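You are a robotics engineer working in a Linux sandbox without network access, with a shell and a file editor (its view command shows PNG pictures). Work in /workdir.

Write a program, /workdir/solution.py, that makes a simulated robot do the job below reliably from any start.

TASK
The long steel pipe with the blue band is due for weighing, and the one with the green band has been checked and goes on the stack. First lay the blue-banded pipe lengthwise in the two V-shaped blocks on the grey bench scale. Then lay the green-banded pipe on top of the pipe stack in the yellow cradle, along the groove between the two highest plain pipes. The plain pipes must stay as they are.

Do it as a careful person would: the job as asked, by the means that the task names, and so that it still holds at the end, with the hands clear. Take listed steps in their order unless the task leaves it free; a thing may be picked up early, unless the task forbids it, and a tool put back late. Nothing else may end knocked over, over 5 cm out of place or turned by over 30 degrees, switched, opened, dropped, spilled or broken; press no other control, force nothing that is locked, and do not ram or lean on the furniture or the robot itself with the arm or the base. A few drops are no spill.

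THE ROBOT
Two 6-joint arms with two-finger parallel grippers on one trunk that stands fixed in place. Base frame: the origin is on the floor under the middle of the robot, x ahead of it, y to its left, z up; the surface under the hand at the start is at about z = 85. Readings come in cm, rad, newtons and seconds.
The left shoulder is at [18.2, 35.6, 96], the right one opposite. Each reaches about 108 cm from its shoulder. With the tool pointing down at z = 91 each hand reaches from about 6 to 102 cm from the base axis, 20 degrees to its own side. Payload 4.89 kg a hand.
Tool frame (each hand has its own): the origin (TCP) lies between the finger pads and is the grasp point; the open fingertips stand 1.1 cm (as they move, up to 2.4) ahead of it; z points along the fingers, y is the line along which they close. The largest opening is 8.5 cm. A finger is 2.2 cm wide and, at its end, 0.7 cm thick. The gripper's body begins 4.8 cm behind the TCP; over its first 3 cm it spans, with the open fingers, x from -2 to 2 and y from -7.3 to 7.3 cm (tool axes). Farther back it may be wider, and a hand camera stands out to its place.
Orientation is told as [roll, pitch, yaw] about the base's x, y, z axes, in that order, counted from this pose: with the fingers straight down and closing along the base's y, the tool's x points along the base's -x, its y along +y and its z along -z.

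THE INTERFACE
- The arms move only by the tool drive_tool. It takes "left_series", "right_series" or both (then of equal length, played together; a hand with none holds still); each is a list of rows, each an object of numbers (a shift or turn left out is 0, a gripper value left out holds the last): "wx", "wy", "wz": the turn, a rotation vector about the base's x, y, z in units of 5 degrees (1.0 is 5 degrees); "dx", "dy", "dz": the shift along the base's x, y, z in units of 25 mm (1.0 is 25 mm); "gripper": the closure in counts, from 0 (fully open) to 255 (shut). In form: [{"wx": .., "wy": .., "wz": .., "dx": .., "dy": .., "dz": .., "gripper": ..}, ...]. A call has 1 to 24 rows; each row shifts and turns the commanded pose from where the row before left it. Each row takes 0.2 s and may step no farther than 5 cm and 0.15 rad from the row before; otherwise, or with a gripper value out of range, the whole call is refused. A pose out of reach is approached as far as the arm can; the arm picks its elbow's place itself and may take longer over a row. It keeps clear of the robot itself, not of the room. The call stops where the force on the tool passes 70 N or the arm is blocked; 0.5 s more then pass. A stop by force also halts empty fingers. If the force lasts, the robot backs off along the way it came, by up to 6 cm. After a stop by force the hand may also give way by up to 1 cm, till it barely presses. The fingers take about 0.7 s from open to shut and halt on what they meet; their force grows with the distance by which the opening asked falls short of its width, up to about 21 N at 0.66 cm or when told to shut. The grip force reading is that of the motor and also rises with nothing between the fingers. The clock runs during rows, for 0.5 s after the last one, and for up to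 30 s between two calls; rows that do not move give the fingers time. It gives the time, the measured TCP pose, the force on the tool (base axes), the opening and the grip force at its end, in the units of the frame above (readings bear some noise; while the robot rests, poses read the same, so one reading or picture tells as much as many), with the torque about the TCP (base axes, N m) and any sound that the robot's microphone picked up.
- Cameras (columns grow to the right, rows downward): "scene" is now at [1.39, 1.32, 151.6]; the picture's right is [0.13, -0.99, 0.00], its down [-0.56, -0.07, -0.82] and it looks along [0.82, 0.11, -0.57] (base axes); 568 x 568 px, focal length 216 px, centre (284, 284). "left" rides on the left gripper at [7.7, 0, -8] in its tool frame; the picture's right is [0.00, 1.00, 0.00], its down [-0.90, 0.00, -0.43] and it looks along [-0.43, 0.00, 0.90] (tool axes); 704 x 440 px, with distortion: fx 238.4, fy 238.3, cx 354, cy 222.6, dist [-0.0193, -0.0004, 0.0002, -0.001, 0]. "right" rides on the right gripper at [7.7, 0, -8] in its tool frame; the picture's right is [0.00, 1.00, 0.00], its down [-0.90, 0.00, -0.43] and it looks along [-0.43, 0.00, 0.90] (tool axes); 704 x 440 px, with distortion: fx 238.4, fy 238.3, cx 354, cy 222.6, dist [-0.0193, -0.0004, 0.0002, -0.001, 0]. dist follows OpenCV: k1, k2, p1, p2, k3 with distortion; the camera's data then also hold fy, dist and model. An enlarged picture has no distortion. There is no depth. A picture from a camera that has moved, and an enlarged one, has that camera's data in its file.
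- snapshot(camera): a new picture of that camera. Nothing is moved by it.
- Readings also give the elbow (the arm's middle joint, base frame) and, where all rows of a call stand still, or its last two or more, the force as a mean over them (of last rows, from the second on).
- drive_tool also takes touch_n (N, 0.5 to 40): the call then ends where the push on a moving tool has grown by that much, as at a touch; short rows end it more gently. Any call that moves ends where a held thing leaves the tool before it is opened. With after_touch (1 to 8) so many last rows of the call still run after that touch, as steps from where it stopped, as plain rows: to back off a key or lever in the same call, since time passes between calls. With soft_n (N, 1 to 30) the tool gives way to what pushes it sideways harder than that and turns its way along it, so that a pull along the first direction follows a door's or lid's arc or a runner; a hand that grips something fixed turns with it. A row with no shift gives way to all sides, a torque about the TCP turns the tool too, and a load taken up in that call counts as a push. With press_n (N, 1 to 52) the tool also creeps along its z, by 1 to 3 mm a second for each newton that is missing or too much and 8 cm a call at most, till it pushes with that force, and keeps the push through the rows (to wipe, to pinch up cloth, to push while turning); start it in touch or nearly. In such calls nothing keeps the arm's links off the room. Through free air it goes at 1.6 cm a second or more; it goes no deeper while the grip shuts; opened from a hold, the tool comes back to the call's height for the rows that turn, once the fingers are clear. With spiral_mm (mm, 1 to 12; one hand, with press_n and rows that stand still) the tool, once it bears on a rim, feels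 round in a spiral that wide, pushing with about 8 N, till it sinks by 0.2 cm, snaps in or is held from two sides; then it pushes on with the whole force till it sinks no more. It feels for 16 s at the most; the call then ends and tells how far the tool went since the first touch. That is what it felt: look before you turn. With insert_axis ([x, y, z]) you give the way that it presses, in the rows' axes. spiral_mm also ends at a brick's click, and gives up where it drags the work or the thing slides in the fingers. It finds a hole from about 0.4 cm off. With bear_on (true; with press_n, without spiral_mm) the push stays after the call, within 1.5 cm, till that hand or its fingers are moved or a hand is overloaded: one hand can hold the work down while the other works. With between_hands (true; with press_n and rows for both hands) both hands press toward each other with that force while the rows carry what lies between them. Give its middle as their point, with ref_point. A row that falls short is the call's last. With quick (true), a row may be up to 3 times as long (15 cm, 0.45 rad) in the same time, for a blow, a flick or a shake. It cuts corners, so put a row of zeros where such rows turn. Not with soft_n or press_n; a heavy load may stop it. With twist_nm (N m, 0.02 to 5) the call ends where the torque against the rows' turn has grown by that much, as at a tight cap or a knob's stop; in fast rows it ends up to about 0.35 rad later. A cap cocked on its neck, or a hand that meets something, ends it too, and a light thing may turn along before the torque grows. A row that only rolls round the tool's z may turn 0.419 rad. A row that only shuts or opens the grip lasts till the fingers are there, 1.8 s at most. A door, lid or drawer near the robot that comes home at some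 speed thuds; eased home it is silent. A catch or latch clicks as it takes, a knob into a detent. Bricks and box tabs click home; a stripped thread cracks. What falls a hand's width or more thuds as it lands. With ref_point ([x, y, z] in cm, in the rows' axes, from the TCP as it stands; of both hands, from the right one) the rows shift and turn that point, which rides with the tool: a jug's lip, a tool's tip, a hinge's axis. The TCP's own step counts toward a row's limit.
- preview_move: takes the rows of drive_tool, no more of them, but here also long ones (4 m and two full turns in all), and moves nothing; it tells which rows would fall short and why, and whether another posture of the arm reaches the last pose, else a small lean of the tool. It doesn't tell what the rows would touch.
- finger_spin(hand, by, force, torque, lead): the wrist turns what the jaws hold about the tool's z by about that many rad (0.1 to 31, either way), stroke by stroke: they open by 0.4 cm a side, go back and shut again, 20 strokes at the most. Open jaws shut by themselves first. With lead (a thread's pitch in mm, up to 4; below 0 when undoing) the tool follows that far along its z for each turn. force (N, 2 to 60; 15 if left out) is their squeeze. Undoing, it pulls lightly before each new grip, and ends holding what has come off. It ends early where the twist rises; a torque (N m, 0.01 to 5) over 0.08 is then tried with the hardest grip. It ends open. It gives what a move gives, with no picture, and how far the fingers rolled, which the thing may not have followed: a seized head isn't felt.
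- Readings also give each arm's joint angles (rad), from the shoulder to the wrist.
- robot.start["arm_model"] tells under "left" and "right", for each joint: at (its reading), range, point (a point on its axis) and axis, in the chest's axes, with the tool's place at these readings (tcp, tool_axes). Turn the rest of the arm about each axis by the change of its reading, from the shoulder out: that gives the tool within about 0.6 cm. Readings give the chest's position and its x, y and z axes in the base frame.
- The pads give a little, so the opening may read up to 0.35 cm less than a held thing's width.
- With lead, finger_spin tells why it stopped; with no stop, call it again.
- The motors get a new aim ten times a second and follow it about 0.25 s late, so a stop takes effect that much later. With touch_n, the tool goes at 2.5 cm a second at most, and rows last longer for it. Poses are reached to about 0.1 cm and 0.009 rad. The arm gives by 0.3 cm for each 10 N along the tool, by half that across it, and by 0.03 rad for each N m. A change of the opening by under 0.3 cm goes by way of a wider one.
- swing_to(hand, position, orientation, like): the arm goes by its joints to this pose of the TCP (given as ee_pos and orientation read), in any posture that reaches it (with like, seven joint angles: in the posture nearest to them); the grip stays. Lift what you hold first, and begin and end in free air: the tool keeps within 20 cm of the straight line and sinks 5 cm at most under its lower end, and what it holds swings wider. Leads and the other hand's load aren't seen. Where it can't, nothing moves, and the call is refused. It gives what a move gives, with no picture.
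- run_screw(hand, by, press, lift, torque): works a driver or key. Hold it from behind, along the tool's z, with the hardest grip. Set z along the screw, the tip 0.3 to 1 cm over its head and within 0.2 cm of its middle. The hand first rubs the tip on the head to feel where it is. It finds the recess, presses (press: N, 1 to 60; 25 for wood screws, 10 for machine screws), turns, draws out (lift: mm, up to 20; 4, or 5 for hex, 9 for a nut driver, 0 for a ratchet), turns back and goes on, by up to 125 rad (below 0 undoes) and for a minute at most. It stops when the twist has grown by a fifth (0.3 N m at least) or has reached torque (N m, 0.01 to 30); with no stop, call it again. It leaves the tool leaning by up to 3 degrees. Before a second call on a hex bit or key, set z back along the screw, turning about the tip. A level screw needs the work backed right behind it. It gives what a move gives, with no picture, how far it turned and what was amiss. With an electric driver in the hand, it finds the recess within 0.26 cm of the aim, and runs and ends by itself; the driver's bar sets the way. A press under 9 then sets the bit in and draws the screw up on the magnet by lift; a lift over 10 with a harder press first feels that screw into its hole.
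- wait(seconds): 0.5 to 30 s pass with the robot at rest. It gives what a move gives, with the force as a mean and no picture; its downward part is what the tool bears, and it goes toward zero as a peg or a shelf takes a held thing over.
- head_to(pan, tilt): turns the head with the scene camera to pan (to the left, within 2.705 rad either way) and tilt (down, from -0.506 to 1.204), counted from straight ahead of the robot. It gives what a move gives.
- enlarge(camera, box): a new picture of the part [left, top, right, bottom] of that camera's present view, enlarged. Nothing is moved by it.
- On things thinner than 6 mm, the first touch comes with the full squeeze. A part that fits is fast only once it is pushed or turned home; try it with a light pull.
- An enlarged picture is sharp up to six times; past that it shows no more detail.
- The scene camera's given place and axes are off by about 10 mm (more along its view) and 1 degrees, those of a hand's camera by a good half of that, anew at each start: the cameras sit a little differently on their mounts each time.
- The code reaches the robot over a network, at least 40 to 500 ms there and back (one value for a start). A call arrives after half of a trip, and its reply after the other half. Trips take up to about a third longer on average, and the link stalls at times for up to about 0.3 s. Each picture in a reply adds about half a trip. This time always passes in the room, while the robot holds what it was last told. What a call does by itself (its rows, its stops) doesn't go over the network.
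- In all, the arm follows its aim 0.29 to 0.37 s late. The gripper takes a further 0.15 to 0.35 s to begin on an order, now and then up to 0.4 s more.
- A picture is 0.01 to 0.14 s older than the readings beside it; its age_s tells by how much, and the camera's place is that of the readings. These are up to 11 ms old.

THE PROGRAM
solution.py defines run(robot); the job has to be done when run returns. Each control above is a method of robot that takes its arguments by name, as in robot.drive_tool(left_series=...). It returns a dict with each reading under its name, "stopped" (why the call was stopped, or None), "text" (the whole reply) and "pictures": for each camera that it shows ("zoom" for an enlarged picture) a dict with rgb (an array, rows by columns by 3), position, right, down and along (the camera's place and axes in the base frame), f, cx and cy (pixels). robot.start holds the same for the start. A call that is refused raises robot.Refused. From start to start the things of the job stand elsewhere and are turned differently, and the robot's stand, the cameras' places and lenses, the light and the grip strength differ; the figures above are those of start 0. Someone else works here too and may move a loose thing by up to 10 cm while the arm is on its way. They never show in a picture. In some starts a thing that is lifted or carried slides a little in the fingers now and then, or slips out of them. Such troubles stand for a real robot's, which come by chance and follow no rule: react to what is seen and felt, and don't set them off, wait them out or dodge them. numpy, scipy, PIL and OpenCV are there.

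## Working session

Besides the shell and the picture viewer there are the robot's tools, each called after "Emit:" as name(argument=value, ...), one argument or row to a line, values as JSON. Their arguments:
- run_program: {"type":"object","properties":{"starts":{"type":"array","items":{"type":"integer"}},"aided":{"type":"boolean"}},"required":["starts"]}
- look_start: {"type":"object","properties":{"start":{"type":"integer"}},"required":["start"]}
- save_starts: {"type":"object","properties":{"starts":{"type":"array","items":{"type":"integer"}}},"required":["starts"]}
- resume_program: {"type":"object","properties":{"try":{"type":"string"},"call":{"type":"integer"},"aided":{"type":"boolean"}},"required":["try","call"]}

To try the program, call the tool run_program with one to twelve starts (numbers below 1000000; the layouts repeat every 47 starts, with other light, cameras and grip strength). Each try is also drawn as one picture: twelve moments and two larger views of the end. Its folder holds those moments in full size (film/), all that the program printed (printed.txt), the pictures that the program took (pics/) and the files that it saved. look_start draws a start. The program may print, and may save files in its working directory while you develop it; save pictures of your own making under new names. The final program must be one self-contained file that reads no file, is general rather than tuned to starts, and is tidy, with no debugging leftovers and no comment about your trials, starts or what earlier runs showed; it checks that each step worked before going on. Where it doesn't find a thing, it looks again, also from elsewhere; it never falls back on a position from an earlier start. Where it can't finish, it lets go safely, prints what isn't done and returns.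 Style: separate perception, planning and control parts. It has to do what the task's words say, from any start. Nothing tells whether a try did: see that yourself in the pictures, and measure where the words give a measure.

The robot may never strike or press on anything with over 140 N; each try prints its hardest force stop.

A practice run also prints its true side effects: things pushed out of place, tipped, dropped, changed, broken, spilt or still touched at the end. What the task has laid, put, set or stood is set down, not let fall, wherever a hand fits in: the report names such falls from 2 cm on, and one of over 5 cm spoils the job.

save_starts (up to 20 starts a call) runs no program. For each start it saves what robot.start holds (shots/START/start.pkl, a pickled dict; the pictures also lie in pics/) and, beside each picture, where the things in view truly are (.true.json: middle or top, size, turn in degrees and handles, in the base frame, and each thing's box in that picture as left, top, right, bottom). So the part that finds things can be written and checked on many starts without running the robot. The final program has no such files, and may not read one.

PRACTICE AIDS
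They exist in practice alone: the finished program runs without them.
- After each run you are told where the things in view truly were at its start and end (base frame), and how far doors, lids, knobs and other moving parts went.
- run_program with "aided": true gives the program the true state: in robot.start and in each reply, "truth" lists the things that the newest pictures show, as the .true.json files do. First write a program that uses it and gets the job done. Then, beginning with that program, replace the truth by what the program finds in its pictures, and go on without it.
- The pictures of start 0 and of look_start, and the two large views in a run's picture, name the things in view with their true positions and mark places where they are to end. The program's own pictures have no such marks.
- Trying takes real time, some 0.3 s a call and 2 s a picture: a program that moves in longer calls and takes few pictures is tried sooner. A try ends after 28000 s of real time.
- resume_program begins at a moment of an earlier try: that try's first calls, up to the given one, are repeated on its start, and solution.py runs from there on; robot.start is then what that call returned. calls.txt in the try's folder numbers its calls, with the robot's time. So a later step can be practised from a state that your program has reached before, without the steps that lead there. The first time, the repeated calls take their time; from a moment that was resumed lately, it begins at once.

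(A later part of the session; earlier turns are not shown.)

Emit:
save_starts(
  starts=[40,41,42,43,44,45,46,47,48,51,56,57],
)

```text
shots/40: start.pkl, pics/000_scene.true.json, pics/000_right.true.json, pics/000_left.true.json
shots/41: start.pkl, pics/000_scene.true.json, pics/000_right.true.json, pics/000_left.true.json
shots/42: start.pkl, pics/000_scene.true.json, pics/000_right.true.json, pics/000_left.true.json
shots/43: start.pkl, pics/000_scene.true.json, pics/000_right.true.json, pics/000_left.true.json
shots/44: start.pkl, pics/000_scene.true.json, pics/000_right.true.json, pics/000_left.true.json
shots/45: start.pkl, pics/000_scene.true.json, pics/000_right.true.json, pics/000_left.true.json
shots/46: start.pkl, pics/000_scene.true.json, pics/000_right.true.json, pics/000_left.true.json
shots/47: start.pkl, pics/000_scene.true.json, pics/000_right.true.json, pics/000_left.true.json
shots/48: start.pkl, pics/000_scene.true.json, pics/000_right.true.json, pics/000_left.true.json
shots/51: start.pkl, pics/000_scene.true.json, pics/000_right.true.json, pics/000_left.true.json
shots/56: start.pkl, pics/000_scene.true.json, pics/000_right.true.json, pics/000_left.true.json
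shots/57: start.pkl, pics/000_scene.true.json, pics/000_right.true.json, pics/000_left.true.json
```

```bash
cd /workdir; cat > tr.py <<'E'
import json,pickle,os
def truth(s):
    th={}
    for c in ['scene','left','right']:
        for t in json.load(open(f'shots/{s}/pics/000_{c}.true.json'))['things']:
            th[t['name']]=t
    return th
def start(s): return pickle.load(open(f'shots/{s}/start.pkl','rb'))
ALL=sorted(int(x) for x in os.listdir('shots'))
E
python -c "
from tr import *
for s in ALL:
    th=truth(s)
    b=th['blue-marked steel pipe'];g=th['green-marked steel pipe'];c=th.get('scale cradle',{})
    print(s,'B',b['centre'],b['yaw'],b['size'][1],'G',g['centre'],g['yaw'],g['tilt'],g['foot_top_z'],'S',c.get('top'),c.get('yaw'))
from PIL import Image
W=Image.new('RGB',(340*5,230*6))
for i,s in enumerate(range(20,47)):
    d=start(s)['pictures']['scene']
    import numpy as np
    v=np.array([75,-25,90])-d['position']; u=d['cx']+d['f']*v@d['right']/(v@d['along']); w=d['cy']+d['f']*v@d['down']/(v@d['along'])
    im=Image.fromarray(d['rgb']).crop((int(u-100),int(w-70),int(u+126),int(w+83))).resize((340,230),Image.BICUBIC)
    W.paste(im,(340*(i%5),230*(i//5)))
W.save('pics/m2.png')
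"
```

```text
0 B [75.8, 50.0, 110.9] -90.0 43.5 G [79.8, -20.0, 94.4] -90.0 32 [89.2, 99.7] S [74.0, -37.2, 92.3] -90.0
1 B [80.8, 45.0, 110.9] -90.0 43.5 G [84.8, -25.0, 94.4] -90.0 32 [89.2, 99.7] S [88.5, -45.5, 92.3] -90.0
2 B [75.8, 45.0, 110.9] -90.0 43.5 G [78.8, -25.0, 94.4] 90.0 10 [90.0, 98.9] S [80.4, -45.5, 92.3] -90.0
3 B [75.8, 45.0, 110.9] -90.0 43.5 G [79.8, -25.0, 94.4] -90.0 32 [89.2, 99.7] S [61.7, -45.5, 92.3] -90.0
4 B [75.8, 40.0, 110.9] -90.0 43.5 G [73.6, -26.6, 90.3] 169.0 45 [84.2, 96.3] S [74.0, -57.7, 92.3] -90.0
5 B [80.8, 45.0, 110.9] -90.0 43.5 G [80.6, -25.0, 94.4] -90.0 36 [89.1, 99.8] S [89.4, -45.5, 92.3] -90.0
6 B [75.8, 40.0, 110.9] -90.0 43.5 G [79.8, -30.0, 94.4] -90.0 32 [89.2, 99.7] S [89.1, -50.5, 92.3] -90.0
7 B [80.8, 45.0, 110.9] -90.0 43.5 G [83.7, -25.0, 94.4] -90.0 45 [89.0, 99.8] S [64.5, -45.5, 92.3] -90.0
8 B [75.8, 45.0, 110.9] -90.0 43.5 G [75.6, -25.0, 94.4] 90.0 24 [89.4, 99.5] S [83.1, -45.5, 92.3] -90.0
9 B [75.8, 40.0, 110.9] -90.0 43.5 G [79.8, -33.8, 92.6] -105.0 20 [84.1, 101.2] S [90.8, -50.6, 92.3] -90.0
10 B [75.8, 40.0, 110.9] -90.0 43.5 G [58.7, -24.8, 93.5] 56.0 26 [83.9, 103.1] S [81.3, -50.5, 92.3] -90.0
11 B [75.8, 45.0, 110.9] -90.0 43.5 G [79.8, -25.0, 94.4] -90.0 32 [89.2, 99.7] S [63.9, -45.5, 92.3] -90.0
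12 B [75.8, 40.0, 110.9] -90.0 43.5 G [79.8, -30.0, 94.4] -90.0 32 [89.2, 99.7] S [62.3, -50.5, 92.3] -90.0
13 B [80.8, 45.0, 110.9] -90.0 43.5 G [79.3, -23.9, 90.4] -20.0 26 [84.6, 96.2] S [79.0, -52.5, 92.3] -90.0
14 B [75.8, 40.0, 110.9] -90.0 43.5 G [79.4, -34.5, 92.6] 116.0 43 [83.9, 101.3] S [63.7, -50.9, 92.3] -90.0
15 B [75.8, 45.0, 110.9] -90.0 43.5 G [79.8, -25.0, 94.4] -90.0 32 [89.2, 99.7] S [87.4, -45.5, 92.3] -90.0
16 B [75.8, 40.0, 110.9] -90.0 43.5 G [78.0, -28.1, 95.4] 97.0 35 [88.8, 101.9] S [86.2, -50.5, 92.3] -90.0
17 B [75.8, 40.0, 110.9] -90.0 43.5 G [79.8, -30.0, 94.4] -90.0 32 [89.2, 99.7] S [82.6, -50.5, 92.3] -90.0
18 B [80.8, 45.0, 110.9] -90.0 43.5 G [83.9, -25.0, 94.4] 90.0 38 [89.1, 99.8] S [62.0, -45.5, 92.3] -90.0
19 B [75.8, 45.0, 110.9] -90.0 43.5 G [72.4, -25.3, 90.5] 31.0 86 [85.5, 95.4] S [54.4, -45.5, 92.3] -90.0
20 B [75.8, 45.0, 110.9] -90.0 43.5 G [79.8, -25.0, 94.4] -90.0 32 [89.2, 99.7] S [86.8, -45.5, 92.3] -90.0
21 B [80.8, 40.0, 110.9] -90.0 43.5 G [84.8, -30.0, 94.4] -90.0 32 [89.2, 99.7] S [67.4, -50.5, 92.3] -90.0
22 B [75.8, 45.0, 110.9] -90.0 43.5 G [75.9, -25.0, 94.4] 90.0 32 [89.2, 99.7] S [65.0, -45.5, 92.3] -90.0
23 B [75.8, 45.0, 110.9] -90.0 43.5 G [79.8, -25.0, 94.4] -90.0 32 [89.2, 99.7] S [90.9, -45.5, 92.3] -90.0
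24 B [75.8, 40.0, 110.9] -90.0 43.5 G [79.7, -33.8, 92.6] -98.0 45 [83.5, 101.8] S [57.8, -50.5, 92.3] -90.0
25 B [75.8, 45.0, 110.9] -90.0 43.5 G [79.8, -25.0, 94.4] -90.0 32 [89.2, 99.7] S [65.8, -45.5, 92.3] -90.0
26 B [75.8, 45.0, 110.9] -90.0 43.5 G [79.8, -25.0, 94.4] -90.0 32 [89.2, 99.7] S [86.6, -45.5, 92.3] -90.0
27 B [75.8, 40.0, 110.9] -90.0 43.5 G [78.1, -30.0, 94.4] 90.0 39 [89.1, 99.8] S [78.2, -50.5, 92.3] -90.0
28 B [75.8, 45.0, 110.9] -90.0 43.5 G [79.3, -26.5, 95.5] 95.0 4 [90.3, 100.6] S [78.0, -45.5, 92.3] -90.0
29 B [75.8, 40.0, 110.9] -90.0 43.5 G [79.8, -30.0, 94.4] -90.0 32 [89.2, 99.7] S [78.5, -50.5, 92.3] -90.0
30 B [75.8, 45.0, 110.9] -90.0 43.5 G [79.7, -29.1, 92.7] -110.0 10 [85.0, 100.3] S [74.0, -50.0, 92.3] -90.0
31 B [75.8, 45.0, 110.9] -90.0 43.5 G [72.3, -27.4, 90.6] -171.0 77 [85.1, 96.1] S [54.7, -45.5, 92.3] -90.0
32 B [75.8, 50.0, 110.9] -90.0 43.5 G [79.8, -20.0, 94.4] -90.0 32 [89.2, 99.7] S [54.7, -40.5, 92.3] -90.0
33 B [75.8, 50.0, 110.9] -90.0 43.5 G [76.3, -20.0, 94.4] -90.0 15 [89.7, 99.1] S [74.0, -49.0, 92.3] -90.0
34 B [80.8, 45.0, 110.9] -90.0 43.5 G [84.8, -25.0, 94.4] -90.0 32 [89.2, 99.7] S [61.8, -45.5, 92.3] -90.0
35 B [75.8, 45.0, 110.9] -90.0 43.5 G [75.8, -23.0, 95.2] 100.0 37 [88.9, 101.5] S [74.0, -49.7, 92.3] -90.0
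36 B [75.8, 45.0, 110.9] -90.0 43.5 G [76.6, -25.0, 94.4] -90.0 33 [89.1, 99.7] S [79.5, -45.5, 92.3] -90.0
37 B [75.8, 40.0, 110.9] -90.0 43.5 G [79.8, -30.0, 94.4] -90.0 32 [89.2, 99.7] S [81.2, -50.5, 92.3] -90.0
38 B [75.8, 50.0, 110.9] -90.0 43.5 G [77.9, -20.0, 94.4] 90.0 15 [89.7, 99.1] S [87.5, -40.5, 92.3] -90.0
39 B [80.8, 40.0, 110.9] -90.0 43.5 G [84.9, -30.0, 94.4] -90.0 37 [89.1, 99.8] S [83.0, -50.5, 92.3] -90.0
40 B [75.8, 40.0, 110.9] -90.0 43.5 G [79.7, -45.2, 88.8] -108.0 161 [84.0, 93.7] S [56.4, -51.6, 92.3] -93.0
41 B [75.8, 45.0, 110.9] -90.0 43.5 G [79.8, -25.0, 94.4] -90.0 32 [89.2, 99.7] S [79.2, -45.5, 92.3] -90.0
42 B [80.8, 45.0, 110.9] -90.0 43.5 G [84.8, -25.0, 94.4] -90.0 32 [89.2, 99.7] S [84.0, -45.5, 92.3] -90.0
43 B [80.8, 50.0, 110.9] -90.0 43.5 G [84.8, -20.0, 94.4] -90.0 32 [89.2, 99.7] S [79.0, -46.2, 92.3] -90.0
44 B [75.8, 45.0, 110.9] -90.0 43.5 G [76.9, -25.0, 94.4] -90.0 30 [89.2, 99.6] S [90.0, -45.5, 92.3] -90.0
45 B [75.8, 45.0, 110.9] -90.0 43.5 G [79.8, -25.0, 94.4] -90.0 32 [89.2, 99.7] S [74.0, -41.0, 92.3] -90.0
46 B [80.8, 40.0, 110.9] -90.0 43.5 G [82.9, -33.5, 92.9] 39.0 73 [84.1, 101.7] S [93.9, -50.6, 92.3] -90.0
47 B [75.8, 50.0, 110.9] -90.0 43.5 G [79.8, -20.0, 94.4] -90.0 32 [89.2, 99.7] S [74.0, -37.2, 92.3] -90.0
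48 B [80.8, 45.0, 110.9] -90.0 43.5 G [84.8, -25.0, 94.4] -90.0 32 [89.2, 99.7] S [88.5, -45.5, 92.3] -90.0
51 B [75.8, 40.0, 110.9] -90.0 43.5 G [73.6, -26.6, 90.3] 169.0 45 [84.2, 96.3] S [74.0, -57.7, 92.3] -90.0
56 B [75.8, 40.0, 110.9] -90.0 43.5 G [79.8, -33.8, 92.6] -105.0 20 [84.1, 101.2] S [90.8, -50.6, 92.3] -90.0
57 B [75.8, 40.0, 110.9] -90.0 43.5 G [58.7, -24.8, 93.5] 56.0 26 [83.9, 103.1] S [81.3, -50.5, 92.3] -90.0
```

View /workdir/pics/m2.png

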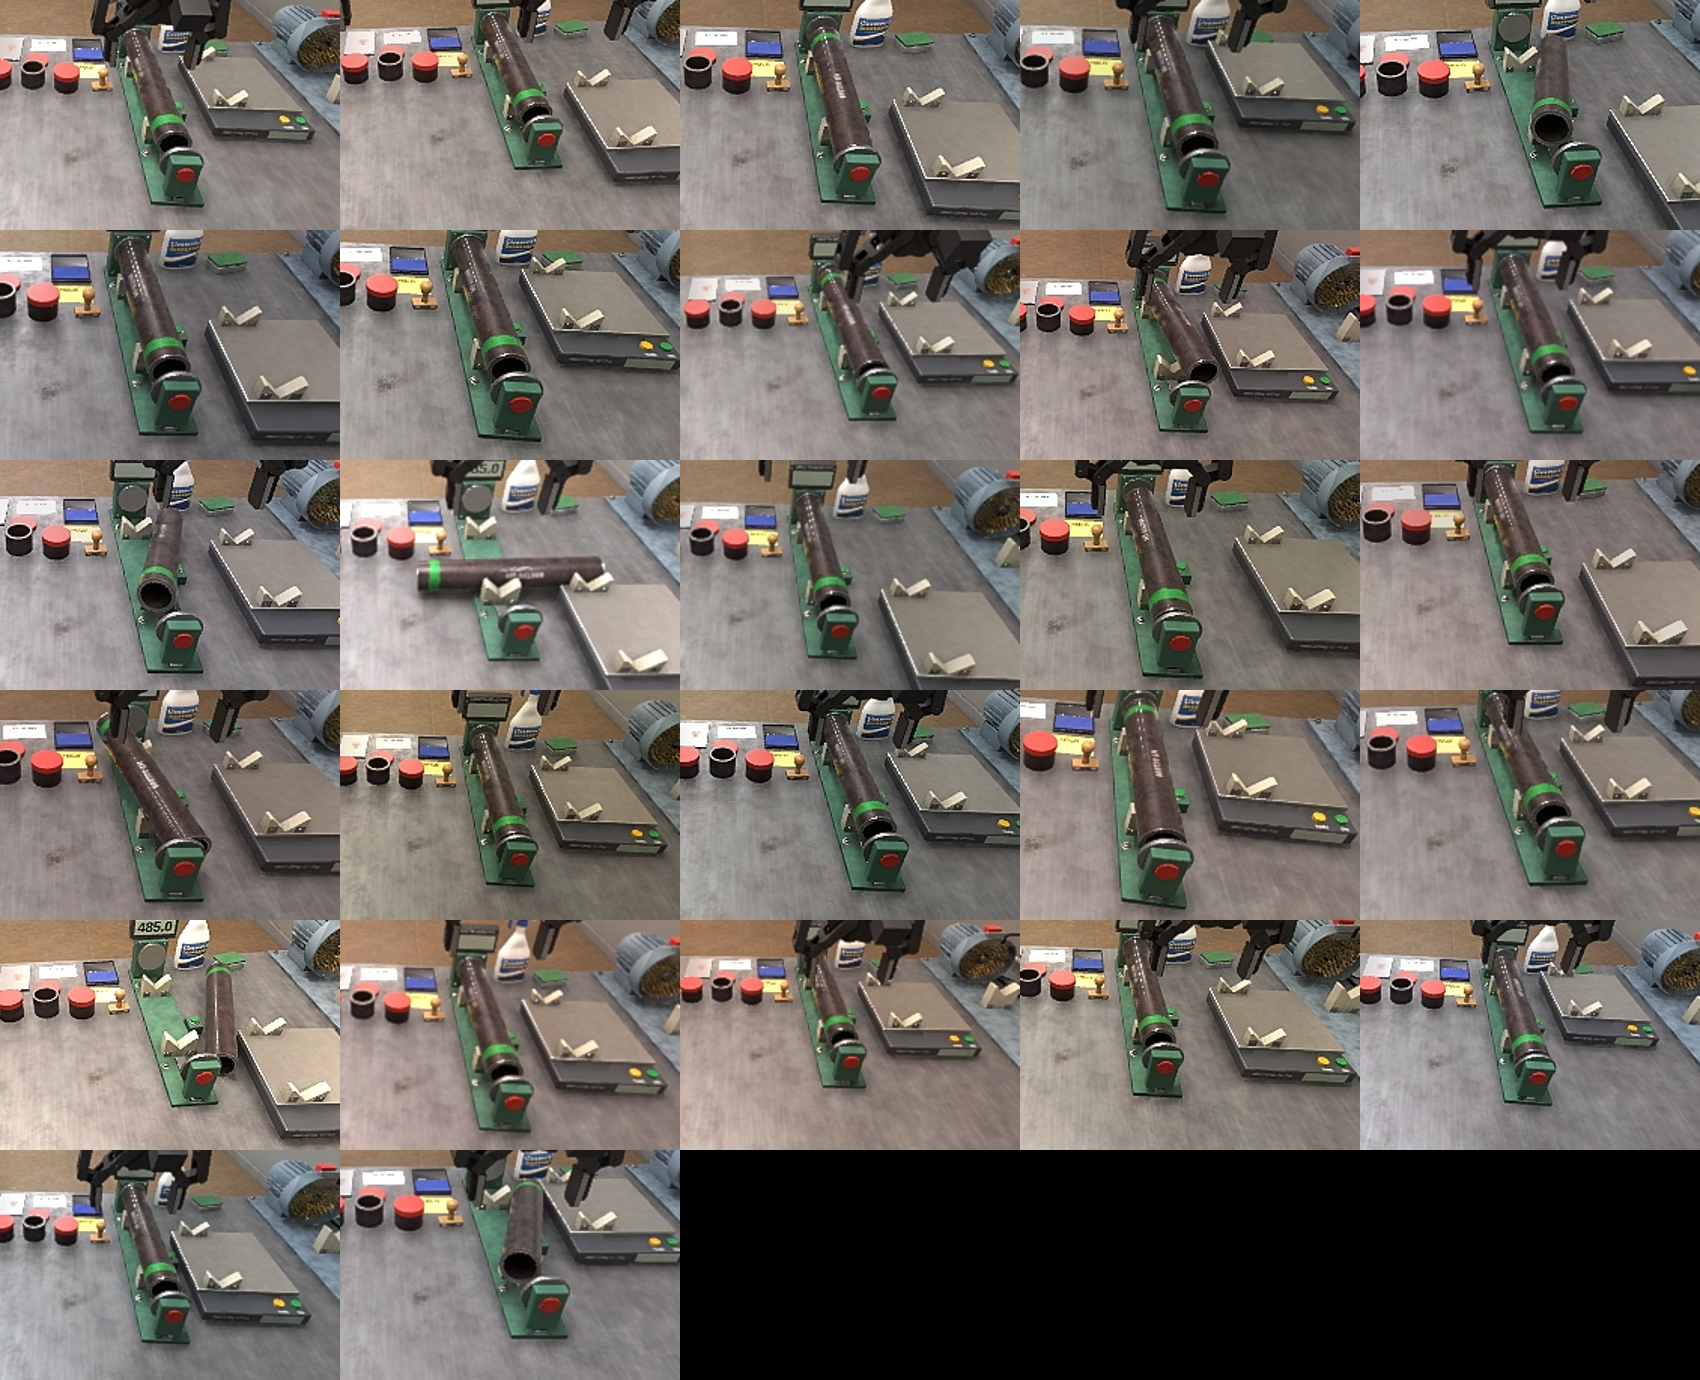

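```bash
cd /workdir; cat > xlib.py <<'E'
import numpy as np, pickle
from scipy.spatial.transform import Rotation as Rot
R0=np.diag([-1.,1.,-1.])
def rpy(r,p,y): return Rot.from_euler('xyz',[r,p,y]).as_matrix()@R0
class X:
    def __init__(s,robot):
        s.r=robot; s.last=robot.start; s.cmd={h:s.pose(h) for h in('left','right')}; s.log=[]
    def pose(s,h):
        return np.array(s.last[h+'_ee_pos'],float), rpy(*s.last[h+'_orientation'])
    def say(s,h,tag=''):
        l=s.last
        print(tag,'t',l['time'],'cmd',np.round(s.cmd[h][0],2),'pos',l[h+'_ee_pos'],l[h+'_orientation'],'F',l[h+'_force'],'T',l[h+'_wrist_torque'],'op',l[h+'_opening'],l[h+'_finger_force'],l['stopped'],list(l.get('pictures',{})))
        for t in l.get('truth',[]) or []:
            if 'pipe' in t['name'] and 'centre' in t: print('      ',t['name'][:5],t['centre'],t['yaw'],t['tilt'],t['foot_top_z'])
    def go(s,h,p=None,R=None,step=3.,g=None,tag='',**kw):
        p0,Ra=s.cmd[h]
        p=p0 if p is None else np.array(p,float); R=Ra if R is None else R
        w=Rot.from_matrix(R@Ra.T).as_rotvec(); d=p-p0
        n=int(max(1,np.ceil(np.linalg.norm(d)/step),np.ceil(np.linalg.norm(w)/0.12)))
        row=dict(zip(('dx','dy','dz','wx','wy','wz'),map(float,np.r_[d/n/2.5,np.degrees(w)/n/5])))
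        if g is not None: row['gripper']=g
        while n>0:
            k=min(n,24); n-=k
            s.last=s.r.drive_tool(**{h+'_series':[row]*k},**kw)
            if s.last['stopped']: break
        s.cmd[h]=(p,R) if not s.last['stopped'] else s.pose(h)
        s.say(h,tag); return s.last
    def grip(s,h,g,n=1):
        s.last=s.r.drive_tool(**{h+'_series':[{'gripper':g}]*n}); s.say(h,'grip')
    def wait(s,h,t):
        s.last=s.r.wait(seconds=t); s.say(h,'wait')
    def snap(s,c):
        s.last=r=s.r.snapshot(camera=c); return r
    def tr(s,name):
        for t in s.r.start['truth']:
            if name in t['name']: return t
E
cat xlib.py > solution.py; cat >> solution.py <<'E'
def run(robot):
    x=X(robot)
    b=np.array(x.tr('blue')['centre']); sc=np.array(x.tr('scale')['top'])
    x.go('left',b+[-6,0,14]); print(x.last['text'])
    x.go('left',b+[0,0,7])
    x.go('left',b+[0,0,-0.3],step=1.5)
    x.grip('left',255); x.wait('left',0.5)
    x.go('left',b+[0,0,2],step=0.7); x.wait('left',1)
    x.go('left',b+[0,0,6],step=1.5); x.wait('left',1)
    r=x.snap('left'); print(r['text']); x.say('left')
    x.go('left',[54,12,117],step=3); x.wait('left',1)
    x.go('left',[54,12,92],step=3); x.wait('left',1)
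    x.go('left',[54,12,87],step=0.5,touch_n=10); print(x.last['text']); x.wait('left',1)
    x.go('left',x.cmd['left'][0]+[0,0,-2],step=0.3,touch_n=10); x.wait('left',1)
    x.grip('left',0); x.wait('left',1)
    x.go('left',[54,12,104],step=2)
    for i in range(3):
        x.wait('left',3); x.snap('left'); x.say('left')
    x.go('left',[45,45,125])
    x.go('right',[50,12,108]); x.snap('right'); x.say('right')
    t=[t for t in x.last['truth'] if 'blue' in t['name']][0]; b=np.array(t['centre'])
    x.go('right',b+[0,0,7])
    x.go('right',b+[2,0,-0.3],step=1.5)
    x.grip('right',255); x.wait('right',0.5)
    x.go('right',b+[2,0,3],step=0.7); x.wait('right',1); x.snap('right'); x.say('right')
    x.go('right',b+[2,0,12],step=2); x.wait('right',3); x.snap('right'); x.say('right')
    x.go('right',b+[2,0,-1],step=1,touch_n=20);x.wait('right',1)
E
```

```text
(no output)
```

Emit:
run_program(
  starts=[0],
  aided=true,
)

```text
start 0: the program crashed; ended at 19 s after 10 calls; force stops 0; side effects: stack pipe top is still touched; picture: runs/005_start0/film.png
truly, at the start (base frame, cm): blue-marked steel pipe middle [75.8, 50.0, 110.9], turned -90.0 degrees; scale cradle top [74.0, -37.2, 92.3], turned -90.0 degrees; green-marked steel pipe middle [79.8, -20.0, 94.4], turned -90.0 degrees; pipe stack top top [76.0, 50.0, 107.1], turned -90.0 degrees; gauge anvil middle [52.0, -20.0, 93.0], slid to -0.0 (shut 0.0, open 6.2)
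truly, at the end (base frame, cm): blue-marked steel pipe middle [75.8, 50.0, 110.9], turned -90.0 degrees; scale cradle top [74.0, -37.2, 92.3], turned -90.0 degrees; green-marked steel pipe middle [79.8, -20.0, 94.4], turned -90.0 degrees; pipe stack top top [76.0, 50.0, 107.1], turned -90.0 degrees; steel pipe middle [76.1, 46.1, 104.4], turned -90.0 degrees; steel pipe middle [76.2, 53.8, 104.4], turned -90.0 degrees; steel pipe middle [76.4, 50.0, 97.8], turned -90.0 degrees; steel pipe middle [75.9, 42.3, 97.8], turned -90.0 degrees; steel pipe middle [76.6, 57.7, 97.8], turned -90.0 degrees; steel pipe middle [75.9, 46.1, 91.2], turned -90.0 degrees; steel pipe middle [75.9, 53.8, 91.2], turned -90.0 degrees; steel pipe middle [75.3, 38.4, 91.2], turned -90.0 degrees; steel pipe middle [76.1, 61.5, 91.2], turned -90.0 degrees; red end cap middle [89.0, 24.0, 90.5], turned -90.0 degrees; gauge anvil middle [52.0, -20.0, 93.0], slid to -0.0 (shut 0.0, open 6.2); pipe sample ring middle [89.0, 24.0, 88.0], turned -90.0 degrees
truly, parts that move: gauge anvil slides from 0 (shut) to 62 (open) mm: -0 at the start, -0 to -0 on the way, -0 at the end
el [75.3, 38.4, 91.2] -90.0 0 [87.4, 95.0]
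       pipe  [89.0, 24.0, 88.0] -90.0 0 [85.0, 91.0]
 t 16.8 cmd [ 75.63  49.91 117.1 ] pos [75.63, 49.91, 117.1] [0.011, -0.017, 0.0] F [0.7, -4.3, 24.1] T [0.81, 0.22, -0.02] op 1.47 14.5 stopped in row 3 (left hand): the held thing left the tool; the commanded pose is now the measured one []
       blue- [75.8, 50.0, 111.0] -90.0 1 [107.1, 114.8]
       green [79.8, -20.0, 94.4] -90.0 32 [89.2, 99.7]
       steel [76.1, 46.1, 104.4] -90.0 0 [100.6, 108.2]
       steel [76.2, 53.8, 104.4] -90.0 0 [100.6, 108.2]
       steel [76.4, 50.0, 97.8] -90.0 0 [94.0, 101.6]
       steel [75.9, 42.3, 97.8] -90.0 0 [94.0, 101.6]
       steel [76.6, 57.7, 97.8] -90.0 0 [94.0, 101.6]
       steel [75.9, 46.1, 91.2] -90.0 0 [87.4, 95.0]
       steel [75.9, 53.8, 91.2] -90.0 0 [87.4, 95.0]
       steel [75.3, 38.4, 91.2] -90.0 0 [87.4, 95.0]
       steel [76.1, 61.5, 91.2] -90.0 0 [87.4, 95.0]
       pipe  [89.0, 24.0, 88.0] -90.0 0 [85.0, 91.0]
wait t 18.6 cmd [ 75.63  49.91 117.1 ] pos [75.6, 49.97, 117.14] [0.005, -0.014, 0.0] F [-1.6, 0.4, 16.6] T [0.02, 0.19, -0.02] op 0.02 11.2 None []
       blue- [75.8, 50.0, 110.9] -90.0 1 [107.1, 114.8]
       green [79.8, -20.0, 94.4] -90.0 32 [89.2, 99.7]
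       steel [76.1, 46.1, 104.4] -90.0 0 [100.6, 108.2]
       steel [76.2, 53.8, 104.4] -90.0 0 [100.6, 108.2]
       steel [76.4, 50.0, 97.8] -90.0 0 [94.0, 101.6]
       steel [75.9, 42.3, 97.8] -90.0 0 [94.0, 101.6]
       steel [76.6, 57.7, 97.8] -90.0 0 [94.0, 101.6]
       steel [75.9, 46.1, 91.2] -90.0 0 [87.4, 95.0]
       steel [75.9, 53.8, 91.2] -90.0 0 [87.4, 95.0]
       steel [75.3, 38.4, 91.2] -90.0 0 [87.4, 95.0]
       steel [76.1, 61.5, 91.2] -90.0 0 [87.4, 95.0]
       pipe  [89.0, 24.0, 88.0] -90.0 0 [85.0, 91.0]
taken
Traceback (most recent call last):
  File "solution.py", line 46, in run
    r=x.snap('left'); print(r['text']); x.say('left')
                                        ~~~~~^^^^^^^^
  File "solution.py", line 12, in say
    print(tag,'t',l['time'],'cmd',np.round(s.cmd[h][0],2),'pos',l[h+'_ee_pos'],l[h+'_orientation'],'F',l[h+'_force'],'T',l[h+'_wrist_torque'],'op',l[h+'_opening'],l[h+'_finger_force'],l['stopped'],list(l.get('pictures',{})))
                  ~^^^^^^^^
KeyError: 'time'
```

```bash
cd /workdir; grep -v '^       ' runs/005_start0/printed.txt | head -60; cat runs/005_start0/calls.txt; ls runs/005_start0 runs/005_start0/*/
```

```text
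 t 4.1 cmd [ 69.8  50.  124.9] pos [69.86, 49.84, 124.9] [0.0, 0.002, 0.0] F [-0.7, -1.2, -0.5] T [0.01, 0.01, -0.03] op 8.53 0.0 None []
time: 4.1
left_ee_pos: [69.86, 49.84, 124.9]
left_orientation: [0.0, 0.002, 0.0]
left_force: [-0.7, -1.2, -0.5]
left_wrist_torque: [0.01, 0.01, -0.03]
left_opening: 8.53
left_finger_force: 0.0
left_joint angles: [-0.332, 0.393, 0.0, 0.815, 1.208, 1.571, -0.332]
left_elbow: [21.72, 46.73, 135.27]
right_ee_pos: [36.31, -13.7, 130.16]
right_orientation: [0.0, -0.001, 0.0]
right_force: [-0.2, -0.6, -0.1]
right_wrist_torque: [0.0, 0.0, 0.0]
right_opening: 8.5
right_finger_force: 0.0
right_joint angles: [0.422, -0.15, 0.0, 1.292, 1.141, 1.571, 0.422]
right_elbow: [0.11, -43.8, 138.15]
left joints allow a turn about the tool's z of: [2.618, -3.316]
chest position: [-0.02, 0.01, 96.02]
chest axes: [[1.0, -0.0001, 0.0], [0.0001, 1.0, 0.0], [0.0, 0.0, 1.0]]
head pan, tilt: [0.131, 0.604]
 t 5.9 cmd [ 75.8  50.  117.9] pos [75.65, 49.99, 117.84] [0.0, 0.002, 0.0] F [1.2, 0.3, 0.0] T [0.05, 0.03, 0.0] op 8.53 0.1 None []
 t 7.9 cmd [ 75.8  50.  110.6] pos [75.63, 50.09, 110.58] [0.0, 0.0, 0.0] F [-0.8, 0.3, 0.3] T [0.04, 0.01, 0.0] op 8.53 0.1 None []
grip t 10.1 cmd [ 75.8  50.  110.6] pos [75.65, 50.0, 110.61] [-0.005, 0.0, 0.0] F [0.0, -4.2, 3.1] T [-0.16, 0.01, -0.06] op 7.6 20.6 None []
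wait t 11.5 cmd [ 75.8  50.  110.6] pos [75.64, 50.0, 110.59] [-0.005, 0.0, 0.0] F [-0.1, -2.4, 1.1] T [-0.17, -0.11, 0.17] op 7.6 20.4 None []
 t 13.2 cmd [ 75.8  50.  112.9] pos [75.71, 50.0, 112.03] [-0.004, 0.005, 0.0] F [-2.6, -4.5, -22.5] T [0.03, 0.06, -0.02] op 7.6 21.6 None []
wait t 15.1 cmd [ 75.8  50.  112.9] pos [75.71, 49.99, 112.19] [-0.004, 0.004, 0.0] F [-1.7, -1.7, -21.7] T [0.01, 0.03, 0.02] op 7.6 21.3 None []
 t 16.8 cmd [ 75.63  49.91 117.1 ] pos [75.63, 49.91, 117.1] [0.011, -0.017, 0.0] F [0.7, -4.3, 24.1] T [0.81, 0.22, -0.02] op 1.47 14.5 stopped in row 3 (left hand): the held thing left the tool; the commanded pose is now the measured one []
wait t 18.6 cmd [ 75.63  49.91 117.1 ] pos [75.6, 49.97, 117.14] [0.005, -0.014, 0.0] F [-1.6, 0.4, 16.6] T [0.02, 0.19, -0.02] op 0.02 11.2 None []
taken
Traceback (most recent call last):
  File "solution.py", line 46, in run
    r=x.snap('left'); print(r['text']); x.say('left')
  File "solution.py", line 12, in say
    print(tag,'t',l['time'],'cmd',np.round(s.cmd[h][0],2),'pos',l[h+'_ee_pos'],l[h+'_orientation'],'F',l[h+'_force'],'T',l[h+'_wrist_torque'],'op',l[h+'_opening'],l[h+'_finger_force'],l['stopped'],list(l.get('pictures',{})))
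KeyError: 'time'
1 4.1 s drive_tool
2 5.9 s drive_tool
3 7.9 s drive_tool
4 10.1 s drive_tool
5 11.5 s wait
6 13.2 s drive_tool
7 15.1 s wait
8 16.8 s drive_tool
9 18.6 s wait
10 19.0 s snapshot
runs/005_start0:
calls.txt
film
film.png
pics
printed.txt
solution.py

runs/005_start0/film/:
00_0s.png
01_0s.png
02_6s.png
03_6s.png
04_6s.png
05_11s.png
06_11s.png
07_17s.png
08_17s.png
09_17s.png
10_19s.png
11_19s.png

runs/005_start0/pics/:
000_left.json
000_left.png
000_right.json
000_right.png
000_scene.json
000_scene.png
013_left.json
013_left.png
```

View /workdir/runs/005_start0/film.png

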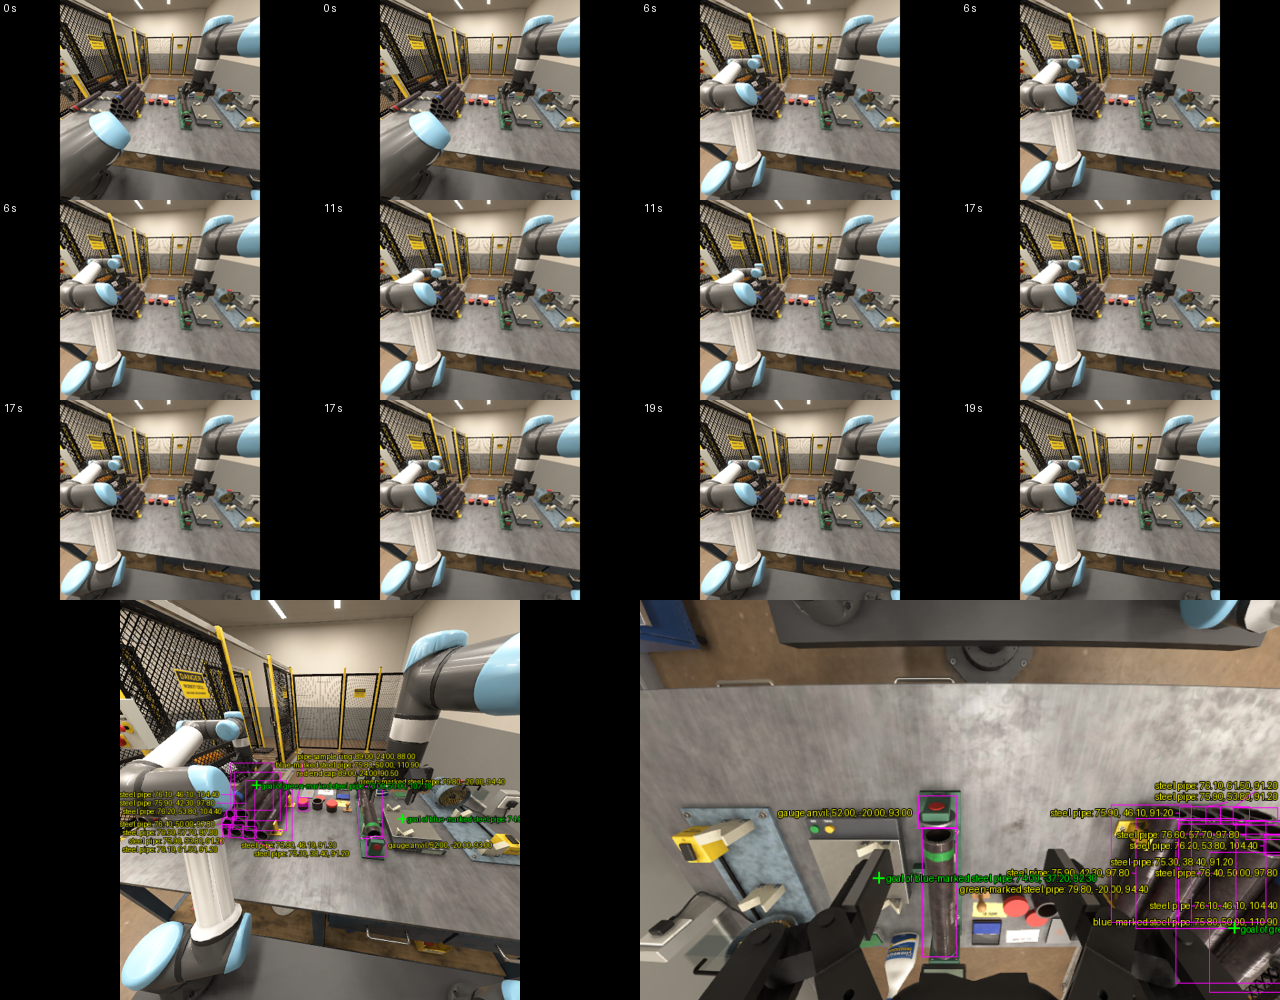

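```bash
cd /workdir; grep -E '^(grip|wait| t)|blue-' runs/005_start0/printed.txt | cut -c1-200
```

```text
 t 4.1 cmd [ 69.8  50.  124.9] pos [69.86, 49.84, 124.9] [0.0, 0.002, 0.0] F [-0.7, -1.2, -0.5] T [0.01, 0.01, -0.03] op 8.53 0.0 None []
       blue- [75.8, 50.0, 110.9] -90.0 0 [107.1, 114.8]
 t 5.9 cmd [ 75.8  50.  117.9] pos [75.65, 49.99, 117.84] [0.0, 0.002, 0.0] F [1.2, 0.3, 0.0] T [0.05, 0.03, 0.0] op 8.53 0.1 None []
       blue- [75.8, 50.0, 110.9] -90.0 0 [107.1, 114.8]
 t 7.9 cmd [ 75.8  50.  110.6] pos [75.63, 50.09, 110.58] [0.0, 0.0, 0.0] F [-0.8, 0.3, 0.3] T [0.04, 0.01, 0.0] op 8.53 0.1 None []
       blue- [75.8, 50.0, 110.9] -90.0 0 [107.1, 114.8]
grip t 10.1 cmd [ 75.8  50.  110.6] pos [75.65, 50.0, 110.61] [-0.005, 0.0, 0.0] F [0.0, -4.2, 3.1] T [-0.16, 0.01, -0.06] op 7.6 20.6 None []
       blue- [75.8, 50.0, 110.9] -90.0 0 [107.1, 114.8]
wait t 11.5 cmd [ 75.8  50.  110.6] pos [75.64, 50.0, 110.59] [-0.005, 0.0, 0.0] F [-0.1, -2.4, 1.1] T [-0.17, -0.11, 0.17] op 7.6 20.4 None []
       blue- [75.8, 50.0, 110.9] -90.0 0 [107.1, 114.8]
 t 13.2 cmd [ 75.8  50.  112.9] pos [75.71, 50.0, 112.03] [-0.004, 0.005, 0.0] F [-2.6, -4.5, -22.5] T [0.03, 0.06, -0.02] op 7.6 21.6 None []
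       blue- [75.8, 50.0, 110.9] -90.0 0 [107.1, 114.8]
wait t 15.1 cmd [ 75.8  50.  112.9] pos [75.71, 49.99, 112.19] [-0.004, 0.004, 0.0] F [-1.7, -1.7, -21.7] T [0.01, 0.03, 0.02] op 7.6 21.3 None []
       blue- [75.8, 50.0, 110.9] -90.0 0 [107.1, 114.8]
 t 16.8 cmd [ 75.63  49.91 117.1 ] pos [75.63, 49.91, 117.1] [0.011, -0.017, 0.0] F [0.7, -4.3, 24.1] T [0.81, 0.22, -0.02] op 1.47 14.5 stopped in row 3 (left hand): the held thing left the tool; the
       blue- [75.8, 50.0, 111.0] -90.0 1 [107.1, 114.8]
wait t 18.6 cmd [ 75.63  49.91 117.1 ] pos [75.6, 49.97, 117.14] [0.005, -0.014, 0.0] F [-1.6, 0.4, 16.6] T [0.02, 0.19, -0.02] op 0.02 11.2 None []
       blue- [75.8, 50.0, 110.9] -90.0 1 [107.1, 114.8]
```

View /workdir/runs/005_start0/pics/013_left.png

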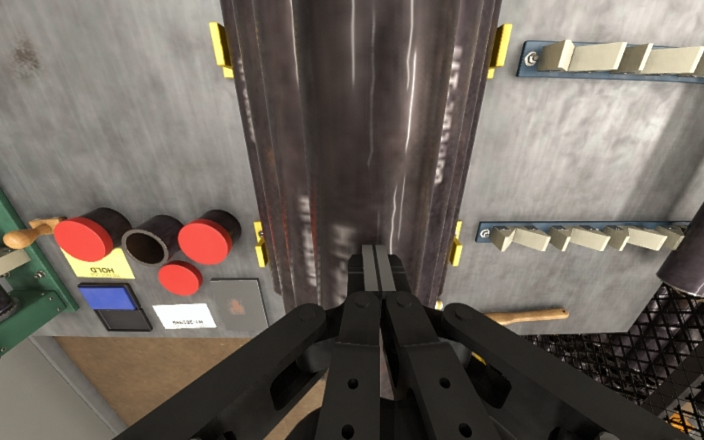

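```bash
cd /workdir; python - <<'E'
s=open('xlib.py').read()
s=s.replace("s.last=r=s.r.snapshot(camera=c); return r","return s.r.snapshot(camera=c)")
s=s.replace("if 'pipe' in t['name'] and 'centre' in t: print('      ',t['name'][:5],t['centre'],t['yaw'],t['tilt'],t['foot_top_z'])","if s.watch in t['name'] and 'centre' in t: print('      ',t['name'][:5],t['centre'],t['yaw'],t['tilt'],t['foot_top_z'])")
s=s.replace("s.log=[]","s.log=[]; s.watch='blue'")
s=s.replace(",list(l.get('pictures',{})))",")")
open('xlib.py','w').write(s)
E
cat xlib.py > solution.py; cat >> solution.py <<'E'
def run(robot):
    x=X(robot)
    b=np.array(x.tr('blue')['centre']); sc=np.array(x.tr('scale')['top'])
    x.go('left',b+[-18,0,12])
    robot.enlarge(camera='left',box=[200,60,500,360])
    x.go('left',b+[-18,0,-0.5],step=1.5)
    x.grip('left',255); x.wait('left',1)
    for k in (0.3,0.6,0.9,1.4,2.0):
        x.go('left',b+[-18,0,-0.5+k],step=0.3); x.wait('left',1)
    x.go('left',b+[-18,0,-0.5],step=0.5)
    x.grip('left',0)
    x.go('left',b+[-18,0,6]);x.go('left',b+[0,0,6])
    x.go('left',b+[0,0,-0.5],step=1.5)
    x.go('left',b+[0,0,-3],step=0.2,touch_n=5); x.wait('left',1)
    p=x.cmd['left'][0]
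    x.grip('left',255); x.wait('left',1); x.snap('left')
    for k in (0.3,0.6,0.9,1.2,1.5,2.0):
        x.go('left',p+[0,0,k],step=0.3); x.wait('left',1)
    x.snap('left')
    x.go('left',p,step=0.3,touch_n=30)
    x.grip('left',0)
    x.go('left',b+[0,0,8])
E
```

```text
(no output)
```

Emit:
run_program(
  starts=[0],
  aided=true,
)

```text
start 0: the program ran to its end; ended at 70 s after 41 calls; force stops 0; side effects: none; picture: runs/006_start0/film.png
truly, at the start (base frame, cm): blue-marked steel pipe middle [75.8, 50.0, 110.9], turned -90.0 degrees; scale cradle top [74.0, -37.2, 92.3], turned -90.0 degrees; green-marked steel pipe middle [79.8, -20.0, 94.4], turned -90.0 degrees; pipe stack top top [76.0, 50.0, 107.1], turned -90.0 degrees; gauge anvil middle [52.0, -20.0, 93.0], slid to -0.0 (shut 0.0, open 6.2)
truly, at the end (base frame, cm): blue-marked steel pipe middle [75.8, 50.0, 110.9], turned -90.0 degrees; scale cradle top [74.0, -37.2, 92.3], turned -90.0 degrees; green-marked steel pipe middle [79.8, -20.0, 94.4], turned -90.0 degrees; pipe stack top top [76.0, 50.0, 107.1], turned -90.0 degrees; steel pipe middle [76.2, 53.8, 104.4], turned -90.0 degrees; steel pipe middle [76.1, 46.1, 104.4], turned -90.0 degrees; steel pipe middle [76.4, 50.0, 97.8], turned -90.0 degrees; steel pipe middle [76.6, 57.7, 97.8], turned -90.0 degrees; steel pipe middle [75.9, 42.3, 97.8], turned -90.0 degrees; steel pipe middle [75.9, 53.8, 91.2], turned -90.0 degrees; steel pipe middle [75.9, 46.1, 91.2], turned -90.0 degrees; steel pipe middle [76.1, 61.5, 91.2], turned -90.0 degrees; steel pipe middle [75.3, 38.4, 91.2], turned -90.0 degrees; red end cap middle [89.0, 24.0, 90.5], turned -90.0 degrees; gauge anvil middle [52.0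, -20.0, 93.0], slid to -0.0 (shut 0.0, open 6.2); pipe sample ring middle [89.0, 24.0, 88.0], turned -90.0 degrees
truly, parts that move: gauge anvil slides from 0 (shut) to 62 (open) mm: -0 at the start, -0 to -0 on the way, -0 at the end
, -0.7, -13.3] T [-0.18, 0.05, -0.02] op 7.56 20.6 None
       blue- [75.8, 50.0, 110.9] -90.0 0 [107.1, 114.7]
wait t 50.8 cmd [ 75.77  49.99 110.51] pos [75.78, 49.98, 110.0] [0.0, 0.0, 0.0] F [-2.4, -0.8, -14.5] T [-0.14, 0.05, 0.08] op 7.56 21.2 None
       blue- [75.8, 50.0, 110.9] -90.0 0 [107.1, 114.7]
 t 52.2 cmd [ 75.77  49.99 110.81] pos [75.78, 49.98, 110.01] [-0.002, 0.0, 0.0] F [-2.5, -1.6, -18.8] T [0.1, -0.02, -0.04] op 7.56 21.1 None
       blue- [75.8, 50.0, 110.9] -90.0 0 [107.1, 114.7]
wait t 54.0 cmd [ 75.77  49.99 110.81] pos [75.78, 49.98, 110.01] [-0.002, 0.002, 0.0] F [-1.7, -0.6, -18.6] T [0.07, -0.02, 0.02] op 7.56 20.7 None
       blue- [75.8, 50.0, 110.9] -90.0 0 [107.1, 114.7]
 t 55.2 cmd [ 75.77  49.99 111.11] pos [75.78, 49.99, 110.35] [0.0, 0.002, 0.0] F [-1.7, -2.4, -20.6] T [0.09, -0.06, 0.01] op 7.56 21.1 None
       blue- [75.8, 50.0, 110.9] -90.0 0 [107.1, 114.8]
wait t 57.0 cmd [ 75.77  49.99 111.11] pos [75.78, 50.0, 110.36] [-0.002, 0.002, 0.0] F [-2.6, -1.6, -21.4] T [0.09, -0.01, 0.01] op 7.56 21.0 None
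       blue- [75.8, 50.0, 110.9] -90.0 0 [107.1, 114.7]
 t 58.3 cmd [ 75.77  49.99 111.41] pos [75.81, 49.98, 110.7] [-0.003, 0.0, 0.0] F [-1.7, -3.8, -19.9] T [0.07, -0.02, -0.03] op 7.6 21.1 None
       blue- [75.8, 50.0, 110.9] -90.0 0 [107.1, 114.7]
wait t 60.1 cmd [ 75.77  49.99 111.41] pos [75.81, 49.98, 110.71] [-0.002, 0.0, 0.0] F [-2.6, -4.1, -19.7] T [0.06, -0.01, 0.01] op 7.6 20.9 None
       blue- [75.8, 50.0, 110.9] -90.0 0 [107.1, 114.7]
 t 61.4 cmd [ 75.77  49.99 111.91] pos [75.81, 50.0, 111.15] [-0.002, 0.0, 0.0] F [1.5, -1.7, -21.5] T [-0.01, 0.04, -0.01] op 7.6 20.9 None
       blue- [75.8, 50.0, 110.9] -90.0 0 [107.1, 114.7]
wait t 63.3 cmd [ 75.77  49.99 111.91] pos [75.81, 50.0, 111.16] [0.0, 0.0, 0.0] F [2.0, -0.8, -21.2] T [0.03, -0.01, 0.02] op 7.6 21.0 None
       blue- [75.8, 50.0, 110.9] -90.0 0 [107.1, 114.7]
 t 66.2 cmd [ 75.77  49.99 109.91] pos [75.8, 49.99, 110.66] [0.002, -0.009, 0.0] F [-2.6, 0.5, 12.6] T [-0.01, -0.01, 0.01] op 7.6 20.9 None
       blue- [75.8, 50.0, 110.9] -90.0 0 [107.1, 114.7]
grip t 68.2 cmd [ 75.77  49.99 109.91] pos [75.8, 49.99, 110.65] [0.002, -0.009, 0.0] F [0.8, -0.1, -1.2] T [-0.03, -0.02, -0.02] op 8.54 0.1 None
       blue- [75.8, 50.0, 110.9] -90.0 0 [107.1, 114.7]
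 t 69.9 cmd [ 75.8  50.  118.9] pos [75.88, 50.08, 118.8] [0.0, -0.002, 0.0] F [0.0, 0.3, 0.0] T [0.01, 0.04, 0.0] op 8.54 0.0 None
       blue- [75.8, 50.0, 110.9] -90.0 0 [107.1, 114.7]
```

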